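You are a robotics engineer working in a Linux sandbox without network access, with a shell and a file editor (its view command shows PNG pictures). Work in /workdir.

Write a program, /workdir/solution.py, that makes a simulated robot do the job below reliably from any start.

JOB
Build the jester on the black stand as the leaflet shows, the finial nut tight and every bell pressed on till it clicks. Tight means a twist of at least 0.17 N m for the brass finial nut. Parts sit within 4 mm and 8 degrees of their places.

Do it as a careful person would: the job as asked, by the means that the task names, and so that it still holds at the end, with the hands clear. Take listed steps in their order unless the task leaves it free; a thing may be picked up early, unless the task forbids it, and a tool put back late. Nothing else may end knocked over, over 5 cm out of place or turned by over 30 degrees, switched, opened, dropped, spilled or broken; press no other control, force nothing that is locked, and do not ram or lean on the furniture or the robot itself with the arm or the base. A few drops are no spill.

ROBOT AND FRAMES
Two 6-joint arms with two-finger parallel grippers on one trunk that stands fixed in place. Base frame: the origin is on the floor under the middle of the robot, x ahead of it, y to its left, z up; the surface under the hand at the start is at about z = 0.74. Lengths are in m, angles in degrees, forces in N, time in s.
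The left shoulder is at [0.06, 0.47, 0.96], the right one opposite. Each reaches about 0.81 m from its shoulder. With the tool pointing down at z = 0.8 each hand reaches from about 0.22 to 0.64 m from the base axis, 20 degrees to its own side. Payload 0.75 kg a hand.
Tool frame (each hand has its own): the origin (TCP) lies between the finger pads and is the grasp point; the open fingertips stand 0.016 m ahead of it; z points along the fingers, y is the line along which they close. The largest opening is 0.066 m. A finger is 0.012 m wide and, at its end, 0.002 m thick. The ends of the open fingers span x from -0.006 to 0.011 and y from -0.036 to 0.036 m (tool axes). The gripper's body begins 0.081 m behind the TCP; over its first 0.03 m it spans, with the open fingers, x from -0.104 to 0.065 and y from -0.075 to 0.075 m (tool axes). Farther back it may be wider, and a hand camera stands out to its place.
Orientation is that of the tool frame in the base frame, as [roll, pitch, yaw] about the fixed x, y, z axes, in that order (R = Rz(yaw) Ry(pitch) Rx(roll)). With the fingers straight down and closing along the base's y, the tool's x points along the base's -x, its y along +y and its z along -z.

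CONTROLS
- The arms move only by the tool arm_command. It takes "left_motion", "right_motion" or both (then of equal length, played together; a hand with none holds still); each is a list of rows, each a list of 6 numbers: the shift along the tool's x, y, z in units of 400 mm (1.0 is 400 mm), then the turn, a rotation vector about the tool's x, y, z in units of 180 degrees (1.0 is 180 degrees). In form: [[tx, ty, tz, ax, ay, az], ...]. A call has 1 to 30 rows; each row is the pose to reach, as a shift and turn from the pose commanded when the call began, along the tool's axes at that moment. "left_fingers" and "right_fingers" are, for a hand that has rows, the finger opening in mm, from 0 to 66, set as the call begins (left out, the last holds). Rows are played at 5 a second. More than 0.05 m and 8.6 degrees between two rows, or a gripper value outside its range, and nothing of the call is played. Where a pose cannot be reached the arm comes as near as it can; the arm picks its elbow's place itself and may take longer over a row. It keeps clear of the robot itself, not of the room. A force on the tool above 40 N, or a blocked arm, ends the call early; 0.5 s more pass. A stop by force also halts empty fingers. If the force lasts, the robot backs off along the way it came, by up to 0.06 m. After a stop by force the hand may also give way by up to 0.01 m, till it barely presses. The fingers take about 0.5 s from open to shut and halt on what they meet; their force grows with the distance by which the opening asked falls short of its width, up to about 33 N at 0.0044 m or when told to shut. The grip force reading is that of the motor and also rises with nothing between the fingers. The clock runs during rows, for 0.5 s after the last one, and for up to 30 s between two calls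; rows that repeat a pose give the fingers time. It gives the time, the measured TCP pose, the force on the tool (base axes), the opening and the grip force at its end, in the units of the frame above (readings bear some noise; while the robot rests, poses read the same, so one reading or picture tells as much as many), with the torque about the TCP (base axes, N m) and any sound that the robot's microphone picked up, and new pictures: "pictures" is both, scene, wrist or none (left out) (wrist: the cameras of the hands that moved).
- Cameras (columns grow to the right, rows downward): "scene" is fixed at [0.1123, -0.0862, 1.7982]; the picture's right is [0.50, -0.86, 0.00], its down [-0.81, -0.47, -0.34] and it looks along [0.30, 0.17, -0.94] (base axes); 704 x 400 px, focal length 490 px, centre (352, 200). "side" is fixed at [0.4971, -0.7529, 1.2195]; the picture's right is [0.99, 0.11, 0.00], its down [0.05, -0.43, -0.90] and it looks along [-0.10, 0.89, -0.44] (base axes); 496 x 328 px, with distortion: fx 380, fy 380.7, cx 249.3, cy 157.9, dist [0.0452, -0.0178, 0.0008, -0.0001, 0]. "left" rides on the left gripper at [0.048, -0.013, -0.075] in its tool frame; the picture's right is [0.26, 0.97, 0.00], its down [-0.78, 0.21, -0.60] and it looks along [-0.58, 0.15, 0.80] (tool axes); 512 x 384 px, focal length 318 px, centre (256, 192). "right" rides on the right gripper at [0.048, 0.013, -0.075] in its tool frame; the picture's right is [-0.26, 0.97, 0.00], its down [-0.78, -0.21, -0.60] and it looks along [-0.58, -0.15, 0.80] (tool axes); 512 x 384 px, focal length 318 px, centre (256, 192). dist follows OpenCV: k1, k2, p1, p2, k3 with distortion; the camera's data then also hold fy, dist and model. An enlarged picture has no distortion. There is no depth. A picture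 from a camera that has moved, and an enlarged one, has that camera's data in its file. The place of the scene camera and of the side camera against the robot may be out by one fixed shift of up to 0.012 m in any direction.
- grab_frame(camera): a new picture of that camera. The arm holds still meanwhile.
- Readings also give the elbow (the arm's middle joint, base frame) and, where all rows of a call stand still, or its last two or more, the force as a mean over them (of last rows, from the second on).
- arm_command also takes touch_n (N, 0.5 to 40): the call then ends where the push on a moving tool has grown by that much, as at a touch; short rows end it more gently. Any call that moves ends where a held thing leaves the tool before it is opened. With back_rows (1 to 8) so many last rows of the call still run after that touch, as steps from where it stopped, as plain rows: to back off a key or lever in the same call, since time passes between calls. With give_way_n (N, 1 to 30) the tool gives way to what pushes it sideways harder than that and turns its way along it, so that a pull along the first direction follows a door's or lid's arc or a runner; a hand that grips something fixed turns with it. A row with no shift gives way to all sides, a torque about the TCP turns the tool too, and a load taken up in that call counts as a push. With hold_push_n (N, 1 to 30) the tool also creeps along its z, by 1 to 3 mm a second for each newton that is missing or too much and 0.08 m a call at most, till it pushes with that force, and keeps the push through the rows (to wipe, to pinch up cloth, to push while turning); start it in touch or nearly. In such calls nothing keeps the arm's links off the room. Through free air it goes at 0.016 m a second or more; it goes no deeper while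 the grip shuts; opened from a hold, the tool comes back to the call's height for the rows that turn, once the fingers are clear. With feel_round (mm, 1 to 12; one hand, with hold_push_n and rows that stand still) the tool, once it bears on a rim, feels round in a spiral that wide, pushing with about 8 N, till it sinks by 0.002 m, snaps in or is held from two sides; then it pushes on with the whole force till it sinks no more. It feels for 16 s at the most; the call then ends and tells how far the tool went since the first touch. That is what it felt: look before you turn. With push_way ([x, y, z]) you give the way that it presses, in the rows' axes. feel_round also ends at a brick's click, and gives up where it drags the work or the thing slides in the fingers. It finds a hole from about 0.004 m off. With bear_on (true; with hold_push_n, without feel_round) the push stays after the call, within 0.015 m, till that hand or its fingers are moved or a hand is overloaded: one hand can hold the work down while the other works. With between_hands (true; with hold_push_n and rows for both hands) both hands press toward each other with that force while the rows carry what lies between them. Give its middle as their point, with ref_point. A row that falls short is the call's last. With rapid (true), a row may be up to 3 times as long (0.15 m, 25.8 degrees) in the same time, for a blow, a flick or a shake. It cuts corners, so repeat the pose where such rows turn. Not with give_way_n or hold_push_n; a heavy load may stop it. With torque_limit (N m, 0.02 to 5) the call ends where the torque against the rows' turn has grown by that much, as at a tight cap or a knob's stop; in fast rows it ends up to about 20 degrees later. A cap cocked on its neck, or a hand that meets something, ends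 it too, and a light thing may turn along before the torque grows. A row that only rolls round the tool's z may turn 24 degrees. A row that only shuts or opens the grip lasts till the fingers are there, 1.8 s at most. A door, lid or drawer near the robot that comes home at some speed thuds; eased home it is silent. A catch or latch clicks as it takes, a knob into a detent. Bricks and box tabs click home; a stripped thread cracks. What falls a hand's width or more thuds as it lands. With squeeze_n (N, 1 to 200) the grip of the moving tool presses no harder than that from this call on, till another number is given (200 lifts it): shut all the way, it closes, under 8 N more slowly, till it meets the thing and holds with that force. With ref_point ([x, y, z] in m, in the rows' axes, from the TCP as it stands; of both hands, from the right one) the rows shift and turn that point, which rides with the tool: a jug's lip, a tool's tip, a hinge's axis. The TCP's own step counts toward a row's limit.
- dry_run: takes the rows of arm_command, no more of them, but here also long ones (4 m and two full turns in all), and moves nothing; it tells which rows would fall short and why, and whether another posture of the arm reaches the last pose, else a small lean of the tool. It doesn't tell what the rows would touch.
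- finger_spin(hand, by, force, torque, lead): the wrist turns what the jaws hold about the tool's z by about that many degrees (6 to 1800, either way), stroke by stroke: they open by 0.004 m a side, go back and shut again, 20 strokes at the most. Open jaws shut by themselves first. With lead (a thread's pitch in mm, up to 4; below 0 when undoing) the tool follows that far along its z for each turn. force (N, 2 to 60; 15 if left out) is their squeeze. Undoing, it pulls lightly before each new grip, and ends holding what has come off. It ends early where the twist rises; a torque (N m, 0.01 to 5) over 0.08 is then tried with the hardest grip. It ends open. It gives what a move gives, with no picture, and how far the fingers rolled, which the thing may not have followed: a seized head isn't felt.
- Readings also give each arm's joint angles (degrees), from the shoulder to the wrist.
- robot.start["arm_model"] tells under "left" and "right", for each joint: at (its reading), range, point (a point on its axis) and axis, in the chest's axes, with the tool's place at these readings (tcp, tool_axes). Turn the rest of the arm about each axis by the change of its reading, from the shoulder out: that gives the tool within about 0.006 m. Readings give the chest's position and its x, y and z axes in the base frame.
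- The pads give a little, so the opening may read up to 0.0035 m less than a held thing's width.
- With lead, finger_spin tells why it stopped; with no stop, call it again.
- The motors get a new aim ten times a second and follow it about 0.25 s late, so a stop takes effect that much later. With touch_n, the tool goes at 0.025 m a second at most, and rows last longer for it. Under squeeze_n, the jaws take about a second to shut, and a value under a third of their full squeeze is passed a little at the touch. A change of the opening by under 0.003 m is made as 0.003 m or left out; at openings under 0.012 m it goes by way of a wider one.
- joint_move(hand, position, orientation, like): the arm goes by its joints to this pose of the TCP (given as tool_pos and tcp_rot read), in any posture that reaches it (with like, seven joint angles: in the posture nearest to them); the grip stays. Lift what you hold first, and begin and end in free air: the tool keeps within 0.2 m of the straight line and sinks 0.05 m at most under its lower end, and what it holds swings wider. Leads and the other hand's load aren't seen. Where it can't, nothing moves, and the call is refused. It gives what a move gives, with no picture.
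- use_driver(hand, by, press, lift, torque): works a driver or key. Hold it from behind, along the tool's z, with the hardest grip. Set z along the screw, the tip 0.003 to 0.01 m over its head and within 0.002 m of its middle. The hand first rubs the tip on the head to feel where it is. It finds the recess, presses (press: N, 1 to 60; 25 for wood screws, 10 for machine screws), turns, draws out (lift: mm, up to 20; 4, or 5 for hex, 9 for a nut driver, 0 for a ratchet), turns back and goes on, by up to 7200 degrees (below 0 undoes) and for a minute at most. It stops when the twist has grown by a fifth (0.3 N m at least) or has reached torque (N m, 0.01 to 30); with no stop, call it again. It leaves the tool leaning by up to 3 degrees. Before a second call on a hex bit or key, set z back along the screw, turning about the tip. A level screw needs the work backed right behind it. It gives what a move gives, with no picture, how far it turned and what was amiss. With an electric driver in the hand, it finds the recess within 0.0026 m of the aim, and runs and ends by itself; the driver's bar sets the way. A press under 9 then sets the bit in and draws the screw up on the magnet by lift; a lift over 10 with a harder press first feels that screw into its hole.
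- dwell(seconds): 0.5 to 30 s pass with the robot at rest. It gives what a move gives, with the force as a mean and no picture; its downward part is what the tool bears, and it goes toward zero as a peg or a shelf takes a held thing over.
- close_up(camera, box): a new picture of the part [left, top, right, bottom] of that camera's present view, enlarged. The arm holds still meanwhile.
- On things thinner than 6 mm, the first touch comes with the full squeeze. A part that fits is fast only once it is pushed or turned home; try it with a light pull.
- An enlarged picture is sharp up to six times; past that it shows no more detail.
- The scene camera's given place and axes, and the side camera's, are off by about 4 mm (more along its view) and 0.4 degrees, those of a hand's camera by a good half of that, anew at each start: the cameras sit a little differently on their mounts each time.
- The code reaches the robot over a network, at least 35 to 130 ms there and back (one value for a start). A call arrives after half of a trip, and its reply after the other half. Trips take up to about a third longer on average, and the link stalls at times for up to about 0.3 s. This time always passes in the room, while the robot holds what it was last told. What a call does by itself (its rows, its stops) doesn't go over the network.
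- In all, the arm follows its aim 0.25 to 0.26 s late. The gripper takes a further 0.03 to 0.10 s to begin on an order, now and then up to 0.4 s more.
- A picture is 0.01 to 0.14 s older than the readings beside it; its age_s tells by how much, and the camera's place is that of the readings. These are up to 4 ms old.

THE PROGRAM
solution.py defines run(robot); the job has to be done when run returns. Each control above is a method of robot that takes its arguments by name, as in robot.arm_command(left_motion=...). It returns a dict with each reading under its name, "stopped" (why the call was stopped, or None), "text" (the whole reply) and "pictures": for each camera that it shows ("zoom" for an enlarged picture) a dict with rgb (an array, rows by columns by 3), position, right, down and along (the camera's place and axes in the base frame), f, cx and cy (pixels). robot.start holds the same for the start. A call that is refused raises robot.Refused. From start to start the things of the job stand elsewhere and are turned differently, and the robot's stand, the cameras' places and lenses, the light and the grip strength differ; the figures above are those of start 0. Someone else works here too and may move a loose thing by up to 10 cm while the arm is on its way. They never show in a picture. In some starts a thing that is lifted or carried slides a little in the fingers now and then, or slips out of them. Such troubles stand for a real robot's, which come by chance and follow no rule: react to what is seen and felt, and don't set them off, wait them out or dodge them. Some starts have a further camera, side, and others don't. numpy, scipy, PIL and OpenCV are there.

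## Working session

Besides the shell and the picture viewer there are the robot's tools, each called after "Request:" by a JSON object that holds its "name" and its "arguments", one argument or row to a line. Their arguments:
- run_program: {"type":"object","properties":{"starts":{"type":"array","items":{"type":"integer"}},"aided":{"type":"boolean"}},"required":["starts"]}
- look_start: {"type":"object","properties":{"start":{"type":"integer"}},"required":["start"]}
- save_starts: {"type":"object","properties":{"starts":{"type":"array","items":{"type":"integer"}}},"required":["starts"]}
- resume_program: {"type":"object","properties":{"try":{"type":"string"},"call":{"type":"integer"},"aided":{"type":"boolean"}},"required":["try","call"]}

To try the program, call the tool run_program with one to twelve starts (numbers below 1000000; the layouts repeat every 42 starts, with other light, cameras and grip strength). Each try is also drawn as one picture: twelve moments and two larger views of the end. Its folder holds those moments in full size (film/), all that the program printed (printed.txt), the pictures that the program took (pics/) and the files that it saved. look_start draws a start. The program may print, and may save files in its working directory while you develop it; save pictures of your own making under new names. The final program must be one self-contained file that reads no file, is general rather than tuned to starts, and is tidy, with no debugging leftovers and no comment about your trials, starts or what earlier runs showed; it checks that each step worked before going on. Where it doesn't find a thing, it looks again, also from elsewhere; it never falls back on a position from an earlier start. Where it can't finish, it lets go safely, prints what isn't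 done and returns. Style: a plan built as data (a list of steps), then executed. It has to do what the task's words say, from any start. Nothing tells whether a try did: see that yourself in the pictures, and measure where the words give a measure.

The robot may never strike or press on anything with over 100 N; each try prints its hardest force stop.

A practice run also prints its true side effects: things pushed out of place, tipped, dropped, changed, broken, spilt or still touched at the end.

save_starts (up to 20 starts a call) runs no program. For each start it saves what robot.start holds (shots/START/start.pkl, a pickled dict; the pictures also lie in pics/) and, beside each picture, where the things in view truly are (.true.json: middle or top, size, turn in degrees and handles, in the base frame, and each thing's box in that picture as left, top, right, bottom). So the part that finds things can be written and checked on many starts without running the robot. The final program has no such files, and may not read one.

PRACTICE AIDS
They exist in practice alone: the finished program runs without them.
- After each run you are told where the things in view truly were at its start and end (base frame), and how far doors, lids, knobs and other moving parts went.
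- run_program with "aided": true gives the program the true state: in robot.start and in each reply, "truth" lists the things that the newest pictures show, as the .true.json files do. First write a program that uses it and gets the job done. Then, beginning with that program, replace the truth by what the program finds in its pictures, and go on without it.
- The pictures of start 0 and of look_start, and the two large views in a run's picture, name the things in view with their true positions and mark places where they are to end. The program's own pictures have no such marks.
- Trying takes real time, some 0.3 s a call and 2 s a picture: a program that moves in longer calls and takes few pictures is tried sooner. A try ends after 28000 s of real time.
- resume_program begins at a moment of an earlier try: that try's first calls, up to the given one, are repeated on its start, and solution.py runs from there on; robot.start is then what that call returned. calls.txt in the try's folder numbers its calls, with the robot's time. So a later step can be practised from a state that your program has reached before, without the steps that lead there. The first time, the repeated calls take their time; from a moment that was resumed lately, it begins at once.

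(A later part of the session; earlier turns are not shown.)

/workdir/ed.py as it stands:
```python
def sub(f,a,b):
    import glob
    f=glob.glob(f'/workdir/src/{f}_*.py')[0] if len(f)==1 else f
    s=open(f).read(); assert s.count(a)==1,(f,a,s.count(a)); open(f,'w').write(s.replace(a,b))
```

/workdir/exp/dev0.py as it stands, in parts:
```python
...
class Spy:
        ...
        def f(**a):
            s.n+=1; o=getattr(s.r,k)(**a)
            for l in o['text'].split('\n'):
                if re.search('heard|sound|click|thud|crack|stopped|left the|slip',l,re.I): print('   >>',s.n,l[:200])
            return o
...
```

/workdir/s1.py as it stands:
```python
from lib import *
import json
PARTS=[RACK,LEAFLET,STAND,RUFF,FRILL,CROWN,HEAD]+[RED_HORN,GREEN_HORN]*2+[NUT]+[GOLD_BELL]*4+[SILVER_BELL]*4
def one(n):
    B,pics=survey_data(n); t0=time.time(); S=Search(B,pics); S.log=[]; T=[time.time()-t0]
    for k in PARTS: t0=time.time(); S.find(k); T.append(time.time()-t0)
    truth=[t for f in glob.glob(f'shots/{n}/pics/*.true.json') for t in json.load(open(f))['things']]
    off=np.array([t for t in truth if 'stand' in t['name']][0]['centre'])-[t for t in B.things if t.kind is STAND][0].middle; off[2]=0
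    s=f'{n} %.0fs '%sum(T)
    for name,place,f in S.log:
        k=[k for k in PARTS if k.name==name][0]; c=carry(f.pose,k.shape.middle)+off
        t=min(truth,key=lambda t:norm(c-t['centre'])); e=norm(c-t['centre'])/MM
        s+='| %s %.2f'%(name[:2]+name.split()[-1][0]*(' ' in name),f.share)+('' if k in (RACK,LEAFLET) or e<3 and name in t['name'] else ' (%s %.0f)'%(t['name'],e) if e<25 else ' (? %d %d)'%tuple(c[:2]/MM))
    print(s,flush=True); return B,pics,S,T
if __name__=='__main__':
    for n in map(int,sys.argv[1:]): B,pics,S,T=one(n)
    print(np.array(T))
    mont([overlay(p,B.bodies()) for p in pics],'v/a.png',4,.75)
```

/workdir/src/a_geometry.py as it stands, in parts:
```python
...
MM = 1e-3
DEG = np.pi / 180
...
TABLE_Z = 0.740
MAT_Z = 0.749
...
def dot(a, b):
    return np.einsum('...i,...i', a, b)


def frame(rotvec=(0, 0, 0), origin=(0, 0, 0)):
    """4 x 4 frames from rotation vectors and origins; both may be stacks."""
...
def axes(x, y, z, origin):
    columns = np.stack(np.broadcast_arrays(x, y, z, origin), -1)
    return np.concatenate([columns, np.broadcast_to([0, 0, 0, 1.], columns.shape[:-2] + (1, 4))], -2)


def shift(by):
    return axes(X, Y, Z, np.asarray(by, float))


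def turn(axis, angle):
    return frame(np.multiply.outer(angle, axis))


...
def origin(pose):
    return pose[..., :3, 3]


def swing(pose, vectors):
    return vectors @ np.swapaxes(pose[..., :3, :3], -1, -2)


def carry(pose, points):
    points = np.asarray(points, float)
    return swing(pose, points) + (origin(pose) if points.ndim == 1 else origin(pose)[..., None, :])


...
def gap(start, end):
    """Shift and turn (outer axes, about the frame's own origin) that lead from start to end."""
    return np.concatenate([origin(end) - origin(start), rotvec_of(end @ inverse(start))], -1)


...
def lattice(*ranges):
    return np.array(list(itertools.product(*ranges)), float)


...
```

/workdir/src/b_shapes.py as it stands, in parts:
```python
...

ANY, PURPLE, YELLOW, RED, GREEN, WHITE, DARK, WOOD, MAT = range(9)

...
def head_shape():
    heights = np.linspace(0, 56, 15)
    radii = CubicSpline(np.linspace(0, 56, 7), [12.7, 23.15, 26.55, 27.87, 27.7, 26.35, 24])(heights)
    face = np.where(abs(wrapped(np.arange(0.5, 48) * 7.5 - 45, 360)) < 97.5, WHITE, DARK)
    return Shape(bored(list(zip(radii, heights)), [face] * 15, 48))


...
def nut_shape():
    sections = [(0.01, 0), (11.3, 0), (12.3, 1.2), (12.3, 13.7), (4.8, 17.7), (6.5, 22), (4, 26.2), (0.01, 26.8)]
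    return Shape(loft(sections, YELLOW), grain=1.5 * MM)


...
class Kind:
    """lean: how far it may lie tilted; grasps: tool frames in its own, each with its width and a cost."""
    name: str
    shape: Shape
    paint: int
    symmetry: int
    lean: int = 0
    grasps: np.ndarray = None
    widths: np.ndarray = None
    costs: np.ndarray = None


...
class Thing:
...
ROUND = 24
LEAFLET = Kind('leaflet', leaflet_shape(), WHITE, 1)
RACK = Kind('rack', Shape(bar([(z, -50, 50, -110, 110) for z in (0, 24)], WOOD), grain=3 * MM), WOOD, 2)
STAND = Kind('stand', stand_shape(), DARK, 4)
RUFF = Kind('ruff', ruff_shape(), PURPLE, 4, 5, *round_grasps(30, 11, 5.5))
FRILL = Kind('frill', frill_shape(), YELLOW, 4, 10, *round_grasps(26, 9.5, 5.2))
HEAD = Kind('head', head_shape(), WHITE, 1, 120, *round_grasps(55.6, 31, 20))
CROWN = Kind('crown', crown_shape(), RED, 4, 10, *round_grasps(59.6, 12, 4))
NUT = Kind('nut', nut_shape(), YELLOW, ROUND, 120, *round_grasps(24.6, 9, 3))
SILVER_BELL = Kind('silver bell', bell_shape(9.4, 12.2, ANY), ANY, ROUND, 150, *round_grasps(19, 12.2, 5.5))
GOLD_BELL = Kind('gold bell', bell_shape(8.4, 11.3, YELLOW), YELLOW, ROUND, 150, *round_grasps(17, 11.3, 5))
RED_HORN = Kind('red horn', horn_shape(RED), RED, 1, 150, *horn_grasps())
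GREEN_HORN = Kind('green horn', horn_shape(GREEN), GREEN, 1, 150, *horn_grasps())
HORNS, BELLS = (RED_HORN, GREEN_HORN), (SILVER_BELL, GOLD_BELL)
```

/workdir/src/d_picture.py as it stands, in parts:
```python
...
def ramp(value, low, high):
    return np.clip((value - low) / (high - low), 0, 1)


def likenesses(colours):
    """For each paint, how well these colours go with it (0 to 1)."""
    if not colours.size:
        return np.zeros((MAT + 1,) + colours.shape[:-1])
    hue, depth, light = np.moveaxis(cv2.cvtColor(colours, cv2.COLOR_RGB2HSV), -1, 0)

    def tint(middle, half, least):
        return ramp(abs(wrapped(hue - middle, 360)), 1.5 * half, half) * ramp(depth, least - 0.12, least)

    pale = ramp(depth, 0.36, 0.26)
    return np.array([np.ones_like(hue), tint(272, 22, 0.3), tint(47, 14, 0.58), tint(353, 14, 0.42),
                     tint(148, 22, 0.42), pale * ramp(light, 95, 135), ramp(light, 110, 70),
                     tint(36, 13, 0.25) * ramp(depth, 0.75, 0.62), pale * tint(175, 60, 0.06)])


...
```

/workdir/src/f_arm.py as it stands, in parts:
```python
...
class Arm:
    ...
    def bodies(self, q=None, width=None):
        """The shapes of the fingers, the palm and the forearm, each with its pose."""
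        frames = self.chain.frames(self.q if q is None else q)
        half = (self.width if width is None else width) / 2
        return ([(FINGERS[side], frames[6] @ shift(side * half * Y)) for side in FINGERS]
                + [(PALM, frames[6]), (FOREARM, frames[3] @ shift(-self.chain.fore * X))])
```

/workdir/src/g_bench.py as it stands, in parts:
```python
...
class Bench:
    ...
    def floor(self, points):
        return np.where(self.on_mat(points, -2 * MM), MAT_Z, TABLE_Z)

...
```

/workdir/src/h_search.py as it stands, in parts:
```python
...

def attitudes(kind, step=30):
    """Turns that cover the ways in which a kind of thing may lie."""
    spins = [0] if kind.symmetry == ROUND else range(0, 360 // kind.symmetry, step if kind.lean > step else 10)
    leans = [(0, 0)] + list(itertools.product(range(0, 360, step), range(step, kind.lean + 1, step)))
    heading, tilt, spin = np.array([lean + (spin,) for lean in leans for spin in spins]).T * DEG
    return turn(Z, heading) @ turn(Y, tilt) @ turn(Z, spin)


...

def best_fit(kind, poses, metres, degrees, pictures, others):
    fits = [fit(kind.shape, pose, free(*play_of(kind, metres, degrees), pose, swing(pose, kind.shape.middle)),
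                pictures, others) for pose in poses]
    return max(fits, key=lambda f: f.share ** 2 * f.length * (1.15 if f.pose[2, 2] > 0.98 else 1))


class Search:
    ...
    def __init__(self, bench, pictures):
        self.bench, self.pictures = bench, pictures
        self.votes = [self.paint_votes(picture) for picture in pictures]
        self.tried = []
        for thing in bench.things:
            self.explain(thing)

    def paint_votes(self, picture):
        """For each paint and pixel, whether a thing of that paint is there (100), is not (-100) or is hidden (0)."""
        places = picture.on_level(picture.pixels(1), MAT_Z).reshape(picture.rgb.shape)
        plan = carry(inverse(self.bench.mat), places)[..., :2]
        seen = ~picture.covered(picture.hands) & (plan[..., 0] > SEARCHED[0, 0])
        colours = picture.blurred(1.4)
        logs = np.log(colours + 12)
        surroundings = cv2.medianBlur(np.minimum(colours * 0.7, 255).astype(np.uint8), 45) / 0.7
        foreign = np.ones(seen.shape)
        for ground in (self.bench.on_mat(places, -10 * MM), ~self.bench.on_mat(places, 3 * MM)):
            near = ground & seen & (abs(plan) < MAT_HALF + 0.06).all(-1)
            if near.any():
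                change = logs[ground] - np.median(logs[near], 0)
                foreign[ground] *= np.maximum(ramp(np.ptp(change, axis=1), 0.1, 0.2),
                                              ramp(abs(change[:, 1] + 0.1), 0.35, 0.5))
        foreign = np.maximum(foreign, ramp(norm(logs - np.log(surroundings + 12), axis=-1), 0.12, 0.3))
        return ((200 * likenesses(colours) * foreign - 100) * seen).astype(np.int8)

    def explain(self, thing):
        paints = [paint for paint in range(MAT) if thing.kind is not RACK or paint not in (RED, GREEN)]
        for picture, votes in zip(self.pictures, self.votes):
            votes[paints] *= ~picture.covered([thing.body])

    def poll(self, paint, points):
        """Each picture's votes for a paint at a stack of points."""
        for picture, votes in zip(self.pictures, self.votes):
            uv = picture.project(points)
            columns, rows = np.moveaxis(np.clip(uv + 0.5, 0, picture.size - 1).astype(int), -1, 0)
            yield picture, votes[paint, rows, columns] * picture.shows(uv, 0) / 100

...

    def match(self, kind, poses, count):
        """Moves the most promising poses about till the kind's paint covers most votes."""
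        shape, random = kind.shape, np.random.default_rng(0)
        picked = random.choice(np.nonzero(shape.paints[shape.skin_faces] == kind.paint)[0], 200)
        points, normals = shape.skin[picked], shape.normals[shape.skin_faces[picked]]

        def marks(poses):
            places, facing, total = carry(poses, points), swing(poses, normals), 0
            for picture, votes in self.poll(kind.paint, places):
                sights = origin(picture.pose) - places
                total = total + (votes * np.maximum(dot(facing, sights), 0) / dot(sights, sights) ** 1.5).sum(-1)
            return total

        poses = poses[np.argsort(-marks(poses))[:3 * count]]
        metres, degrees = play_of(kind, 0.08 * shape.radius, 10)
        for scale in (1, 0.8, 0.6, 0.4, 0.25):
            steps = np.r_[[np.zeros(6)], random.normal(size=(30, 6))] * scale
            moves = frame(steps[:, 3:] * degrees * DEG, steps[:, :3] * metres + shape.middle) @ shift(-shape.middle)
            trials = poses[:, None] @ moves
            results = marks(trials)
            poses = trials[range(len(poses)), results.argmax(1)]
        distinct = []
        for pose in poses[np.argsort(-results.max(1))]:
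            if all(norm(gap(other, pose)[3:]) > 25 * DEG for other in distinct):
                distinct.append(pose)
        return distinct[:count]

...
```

View /workdir/v/a.png

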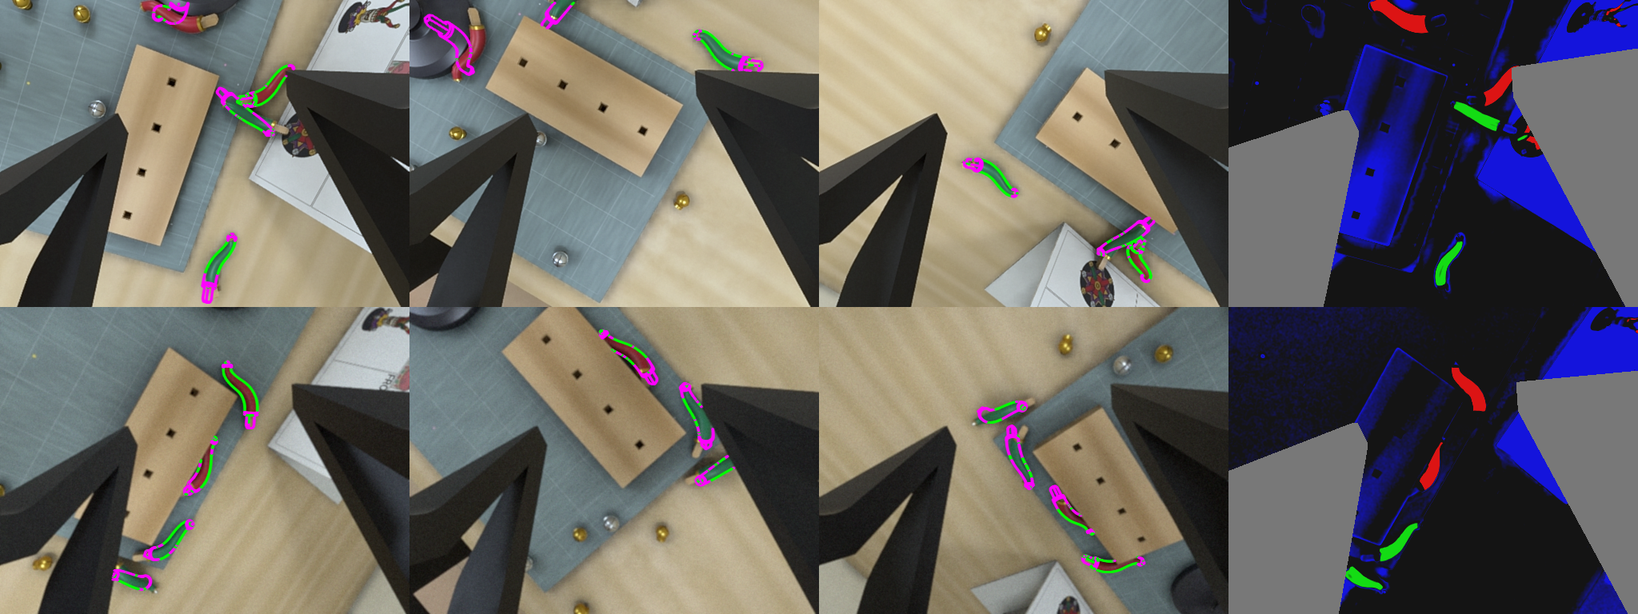

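```bash
cd /workdir && python3 - <<'E'
from ed import sub
sub('b','ANY, PURPLE, YELLOW, RED, GREEN, WHITE, DARK, WOOD, MAT = range(9)','ANY, PURPLE, YELLOW, RED, GREEN, WHITE, DARK, WOOD, SILVER = PAINTS = range(9)')
sub('b',"12.2, ANY), ANY,","12.2, SILVER), SILVER,")
sub('d','np.zeros((MAT + 1,)','np.zeros((len(PAINTS),)')
sub('d','pale * tint(175, 60, 0.06)])','np.ones_like(hue)])')
sub('h','''        return ((200 * likenesses(colours) * foreign - 100) * seen).astype(np.int8)
''','''        likeness = likenesses(colours) * foreign
        light, patch = logs[..., 1], np.ones((9, 9))
        glints = cv2.morphologyEx(light, cv2.MORPH_CLOSE, patch) - cv2.morphologyEx(light, cv2.MORPH_OPEN, patch)
        likeness[SILVER] = ramp(glints, 0.2, 0.45) * ramp(np.ptp(logs, axis=-1), 0.4, 0.25)
        return ((200 * likeness - 100) * seen).astype(np.int8)
''')
s=open('src/h_search.py').read()
a=s.index('    def explain'); b=s.index('    def poll')
s=s[:a]+'''    def explain(self, thing):
        """Takes away the votes where a thing is, but for those of a horn that may lie on it."""
        for picture, votes in zip(self.pictures, self.votes):
            covered = picture.covered([thing.body])
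            for paint in PAINTS:
                horn = paint in (RED, GREEN) and paint != thing.kind.paint
                votes[paint, covered] = np.maximum(votes[paint, covered], -40) if horn else 0

'''+s[b:]
a=s.index('    def match')
s=s[:a]+'''    def match(self, kind, poses, count, tilting):
        """Moves the most promising poses about till the shape's paints cover most votes."""
        shape, random = kind.shape, np.random.default_rng(0)
        paints = shape.paints[shape.skin_faces]
        picked = random.choice(np.nonzero((paints == kind.paint) | (kind.lean > 90))[0], 200)
        points, normals = shape.skin[picked], shape.normals[shape.skin_faces[picked]]
        paints = np.where(np.isin(paints[picked], (kind.paint, DARK)), paints[picked], ANY)

        def marks(poses):
            places, facing, total = carry(poses, points), swing(poses, normals), 0
            for picture, votes in self.poll(paints, places):
                sights = origin(picture.pose) - places
                total = total + (votes * np.maximum(dot(facing, sights), 0) / dot(sights, sights) ** 1.5).sum(-1)
            return total

        poses = distinct(poses[np.argsort(-marks(poses))], 3 * count, 40 if kind.lean > 90 else 5)
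        metres, degrees = play_of(kind, 0.08 * shape.radius, 10, tilting)
        for scale in (1, 0.8, 0.6, 0.4, 0.25):
            steps = np.r_[[np.zeros(6)], random.normal(size=(30, 6))] * scale
            moves = frame(steps[:, 3:] * degrees * DEG, steps[:, :3] * metres + shape.middle) @ shift(-shape.middle)
            trials = poses[:, None] @ moves
            results = marks(trials)
            poses = trials[range(len(poses)), results.argmax(1)]
        return distinct(poses[np.argsort(-results.max(1))], count, 25)

    def candidate(self, kind, place, heart):
        """The best fit of a kind of thing whose paint has its heart near a place."""
        upright = shift(np.r_[place[:2], self.bench.floor(place) + heart[2]]) @ attitudes(kind, 0) @ shift(-heart)
        if kind is LEAFLET:
            x, y, yaw = lattice(np.arange(0.17, 0.33, 0.02), np.arange(-0.3, 0.31, 0.03), range(-24, 25, 8)).T
            upright = self.bench.mat @ shift(np.c_[x, y, 0 * x + TABLE_Z - MAT_Z]) @ turn(Z, yaw * DEG)
        if kind.symmetry == ROUND:
            poses = upright
        elif kind in HORNS:
            poses = self.match(kind, shift(place) @ attitudes(kind, kind.lean) @ shift(-heart), 5, True)
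        else:
            poses = self.match(kind, upright, 2, False)
        if kind is HEAD:
            poses = np.r_[poses, self.match(kind, shift(place) @ attitudes(kind, kind.lean) @ shift(-heart), 2, True)]
        pictures = [picture for picture, vote in self.poll(kind.paint, place) if vote or kind.shape.radius > 0.03]
        return best_fit(kind, poses, 2 * MM + 0.01 * kind.shape.radius, 5, pictures, self.bench.bodies())

    def find(self, kind):
        """Adds the likeliest further thing of a kind to the bench, if there is one."""
        heart = kind.shape.skin[kind.shape.paints[kind.shape.skin_faces] == kind.paint].mean(0)
        tried, fits = [], []
        for place in self.places(kind, heart[2]):
            if len(tried) < 5 and all(norm(place - other) > 15 * MM for other in tried):
                tried.append(place)
                fits.append(self.candidate(kind, place, heart))
                self.log.append((kind.name, place, fits[-1]))
                if fits[-1].share > 0.55 * kind.clarity:
                    break
        best = max(fits, key=lambda f: f.share, default=None)
        if best and best.share > 0.3 * kind.clarity:
            self.bench.things.append(Thing(kind, best.pose))
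            self.explain(self.bench.things[-1])
'''
a=s.index('def attitudes'); b=s.index('def best_fit')
s=s[:a]+'''def attitudes(kind, lean):
    """Turns that cover the ways in which a kind of thing may lie, if it leans no more than so far."""
    spins = [0] if kind.symmetry == ROUND else range(0, 360 // kind.symmetry, 30 if lean else 10)
    leans = [(0, 0)] + list(itertools.product(range(0, 360, 30), range(30, lean + 1, 30)))
    heading, tilt, spin = np.array([way + (spin,) for way in leans for spin in spins]).T * DEG
    return turn(Z, heading) @ turn(Y, tilt) @ turn(Z, spin)


def distinct(poses, count, degrees):
    """The first so many poses that differ in their turn."""
    chosen = []
    while len(poses) and len(chosen) < count:
        chosen.append(poses[0])
        poses = poses[norm(gap(poses[0], poses)[:, 3:], axis=1) > degrees * DEG]
    return np.array(chosen)


def play_of(kind, metres, degrees, tilting=True):
    """The sizes of the likely shifts and turns of a resting thing, in its own axes."""
    tilt = min(degrees, kind.lean / 2) * tilting
    return [metres, metres, metres * tilt / degrees], [tilt, tilt, degrees * (kind.symmetry != ROUND)]


'''+s[b:]
s=s.replace("        self.tried = []\n","")
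open('src/h_search.py','w').write(s)
sub('b','''    lean: int = 0
''','''    clarity: float
    lean: int = 0
''')
sub('b','''    """lean: how far it may lie tilted; grasps: tool frames in its own, each with its width and a cost."""''','''    """clarity: the share of its edges that a good close picture shows; lean: how far it may lie tilted;
    grasps: tool frames in its own, each with the width between the fingers and a cost."""''')
for a,c in (('WHITE, 1)',.6),('WOOD, 2)',.8),('DARK, 4)',.7)): sub('b',a,a[:-1]+f', {c})')
for a,c in (('PURPLE, 4,',.22),('YELLOW, 4,',.55),('head_shape(), WHITE, 1,',.65),('RED, 4,',.3),('nut_shape(), YELLOW, ROUND,',.7),('SILVER, ROUND,',.7),('YELLOW), YELLOW, ROUND,',.7),('RED, 1,',.7),('GREEN, 1,',.65)): sub('b',a,a+f' {c},')
E
sed -i 's/e<3 and/e<4.5 and/' s1.py; python3 s1.py 0 2 4 7 9 10 14 17 12 1 16
```

```text
0 10s | ra 0.85| le 0.51| st 0.49| ru 0.17| fr 0.45| cr 0.22| he 0.57| reh 0.53| grh 0.62| reh 0.62| grh 0.46| nu 0.46| gob 0.57| gob 0.54 (? 357 -237)| gob 0.56| gob 0.58| sib 0.35| sib 0.43| sib 0.35| sib 0.32| sib 0.30 (? 392 11)| sib 0.32| sib 0.30 (? 392 11)| sib 0.30 (? 392 11)
2 11s | ra 0.84| le 0.44| st 0.45| ru 0.13| fr 0.33| cr 0.22| he 0.49| reh 0.56| grh 0.44| reh 0.32 (red horn 15)| reh 0.51| grh 0.56| nu 0.21 (? 390 137)| nu 0.15 (gold bell 5)| nu 0.17 (gold bell 8)| nu 0.16 (gold bell 8)| nu 0.41| gob 0.49 (? 386 135)| gob 0.47| gob 0.60| gob 0.42| sib 0.29 (? 426 -56)| sib 0.27| sib 0.27| sib 0.19 (silver bell 7)| sib 0.27| sib 0.27| sib 0.19 (silver bell 7)| sib 0.27| sib 0.19 (silver bell 7)| sib 0.19 (silver bell 7)
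4 11s | ra 0.80| le 0.49| st 0.49| ru 0.17| fr 0.52| cr 0.18| he 0.51| reh 0.64| grh 0.54| reh 0.52| grh 0.35 (green horn 7)| grh 0.38| nu 0.52| gob 0.56| gob 0.54| gob 0.56| gob 0.48 (? 312 -371)| sib 0.32 (? 300 -407)| sib 0.34| sib 0.36| sib 0.32| sib 0.32 (? 300 -407)| sib 0.34| sib 0.32| sib 0.32 (? 300 -407)| sib 0.32| sib 0.32
7 14s | ra 0.56| le 0.47| st 0.43| ru 0.14| fr 0.39| cr 0.21| he 0.47| reh 0.56| grh 0.44| reh 0.54| grh 0.25 (green horn 5)| grh 0.15| grh 0.09 (? 558 -67)| grh 0.16 (green horn 19)| nu 0.44| gob 0.51| gob 0.44 (? 312 -271)| gob 0.51| gob 0.44| sib 0.29| sib 0.20 (silver bell 8)| sib 0.26 (? 408 -268)| sib 0.20 (silver bell 8)| sib 0.26 (? 408 -268)| sib 0.20 (silver bell 8)| sib 0.20 (silver bell 8)
9 10s | ra 0.60| le 0.40| st 0.49| ru 0.16| fr 0.41| cr 0.20| he 0.49| reh 0.55| grh 0.39 (green horn 7)| reh 0.57| grh 0.38| nu 0.49| gob 0.54 (? 418 -89)| gob 0.57| gob 0.58| gob 0.58| sib 0.35| sib 0.31| sib 0.31| sib 0.30 (? 368 -87)| sib 0.31| sib 0.31| sib 0.30 (? 368 -87)| sib 0.31| sib 0.30 (? 368 -87)| sib 0.30 (? 368 -87)
10 10s | ra 0.85| le 0.47| st 0.50| ru 0.13| fr 0.40| cr 0.25| he 0.46| reh 0.58| grh 0.55| reh 0.58| grh 0.53| nu 0.37| nu 0.15 (gold bell 6)| nu 0.17 (gold bell 7)| nu 0.13 (? 305 152)| nu 0.13 (gold bell 6)| gob 0.54| gob 0.58| gob 0.46 (? 311 153)| gob 0.62| sib 0.29| sib 0.27 (? 399 -151)| sib 0.31| sib 0.38| sib 0.29| sib 0.27 (? 399 -151)| sib 0.31| sib 0.29| sib 0.27 (? 399 -151)| sib 0.27 (? 399 -151)
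14 11s | ra 0.53| le 0.36| st 0.50| ru 0.15| fr 0.35| cr 0.21| he 0.42| reh 0.53| grh 0.51| reh 0.53| grh 0.27 (green horn 8)| grh 0.48| nu 0.47| gob 0.52| gob 0.56| gob 0.48| gob 0.20 (? 287 16)| sib 0.30 (? 425 -321)| sib 0.27| sib 0.32| sib 0.28| sib 0.30 (? 425 -321)| sib 0.27| sib 0.28| sib 0.27| sib 0.28| sib 0.27
17 10s | ra 0.87| le 0.55| st 0.48| ru 0.17| fr 0.51| cr 0.23| he 0.51| reh 0.43 (red horn 6)| grh 0.56| reh 0.55| grh 0.49| nu 0.53| gob 0.58| gob 0.59| gob 0.51 (? 401 -344)| gob 0.61| sib 0.35| sib 0.30| sib 0.32 (? 438 -305)| sib 0.26| sib 0.30| sib 0.32 (? 438 -305)| sib 0.26| sib 0.30| sib 0.26| sib 0.26
12 10s | ra 0.55| le 0.50| st 0.49| ru 0.17| fr 0.40| cr 0.26| he 0.55| reh 0.61| grh 0.44| reh 0.41 (red horn 12)| grh 0.52| nu 0.18 (? 425 -294)| nu 0.51| gob 0.53| gob 0.52 (? 421 -295)| gob 0.57| gob 0.58| sib 0.27| sib 0.30| sib 0.31| sib 0.29 (? 310 -355)| sib 0.27| sib 0.30| sib 0.29 (? 310 -355)| sib 0.27| sib 0.29 (? 310 -355)| sib 0.27
1 17s | ra 0.80| le 0.43| st 0.46| ru 0.14| fr 0.34| cr 0.18| he 0.48| reh 0.38 (red horn 12)| reh 0.53| grh 0.22 (green horn 11)| grh 0.18 (green horn 15)| grh 0.22 (green horn 9)| grh 0.18 (green horn 5)| grh 0.15 (? 644 -384)| reh 0.51| grh 0.21 (green horn 15)| grh 0.39| nu 0.46| gob 0.50 (? 334 -147)| gob 0.48| gob 0.48| gob 0.46| sib 0.25 (? 324 -103)| sib 0.28| sib 0.28| sib 0.25| sib 0.25 (? 324 -103)| sib 0.28| sib 0.25| sib 0.25 (? 324 -103)| sib 0.25| sib 0.25 (? 324 -103)
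16 12s | ra 0.73| le 0.55| st 0.44| ru 0.16| fr 0.41| cr 0.22| he 0.55| reh 0.46| grh 0.39| reh 0.50| grh 0.23 (green horn 7)| grh 0.17 (green horn 20)| grh 0.13 (? 557 -226)| nu 0.61| gob 0.48 (? 386 -182)| gob 0.42| gob 0.36| gob 0.42| gob 0.36| sib 0.28| sib 0.24 (? 427 -197)| sib 0.18 (silver bell 5)| sib 0.19 (? 543 -218)| sib 0.27 (silver bell 7)| sib 0.24 (? 427 -197)| sib 0.18 (silver bell 5)| sib 0.19 (? 543 -218)| sib 0.27 (silver bell 7)| sib 0.24 (? 427 -197)| sib 0.18 (silver bell 5)| sib 0.19 (? 543 -218)| sib 0.18 (silver bell 5)| sib 0.19 (? 543 -218)
[1.1  0.36 0.43 0.53 0.93 0.45 0.42 0.91 1.2  1.16 1.22 2.86 0.07 0.08 0.07 0.07 0.05 0.2  0.16 0.13 0.09]
```

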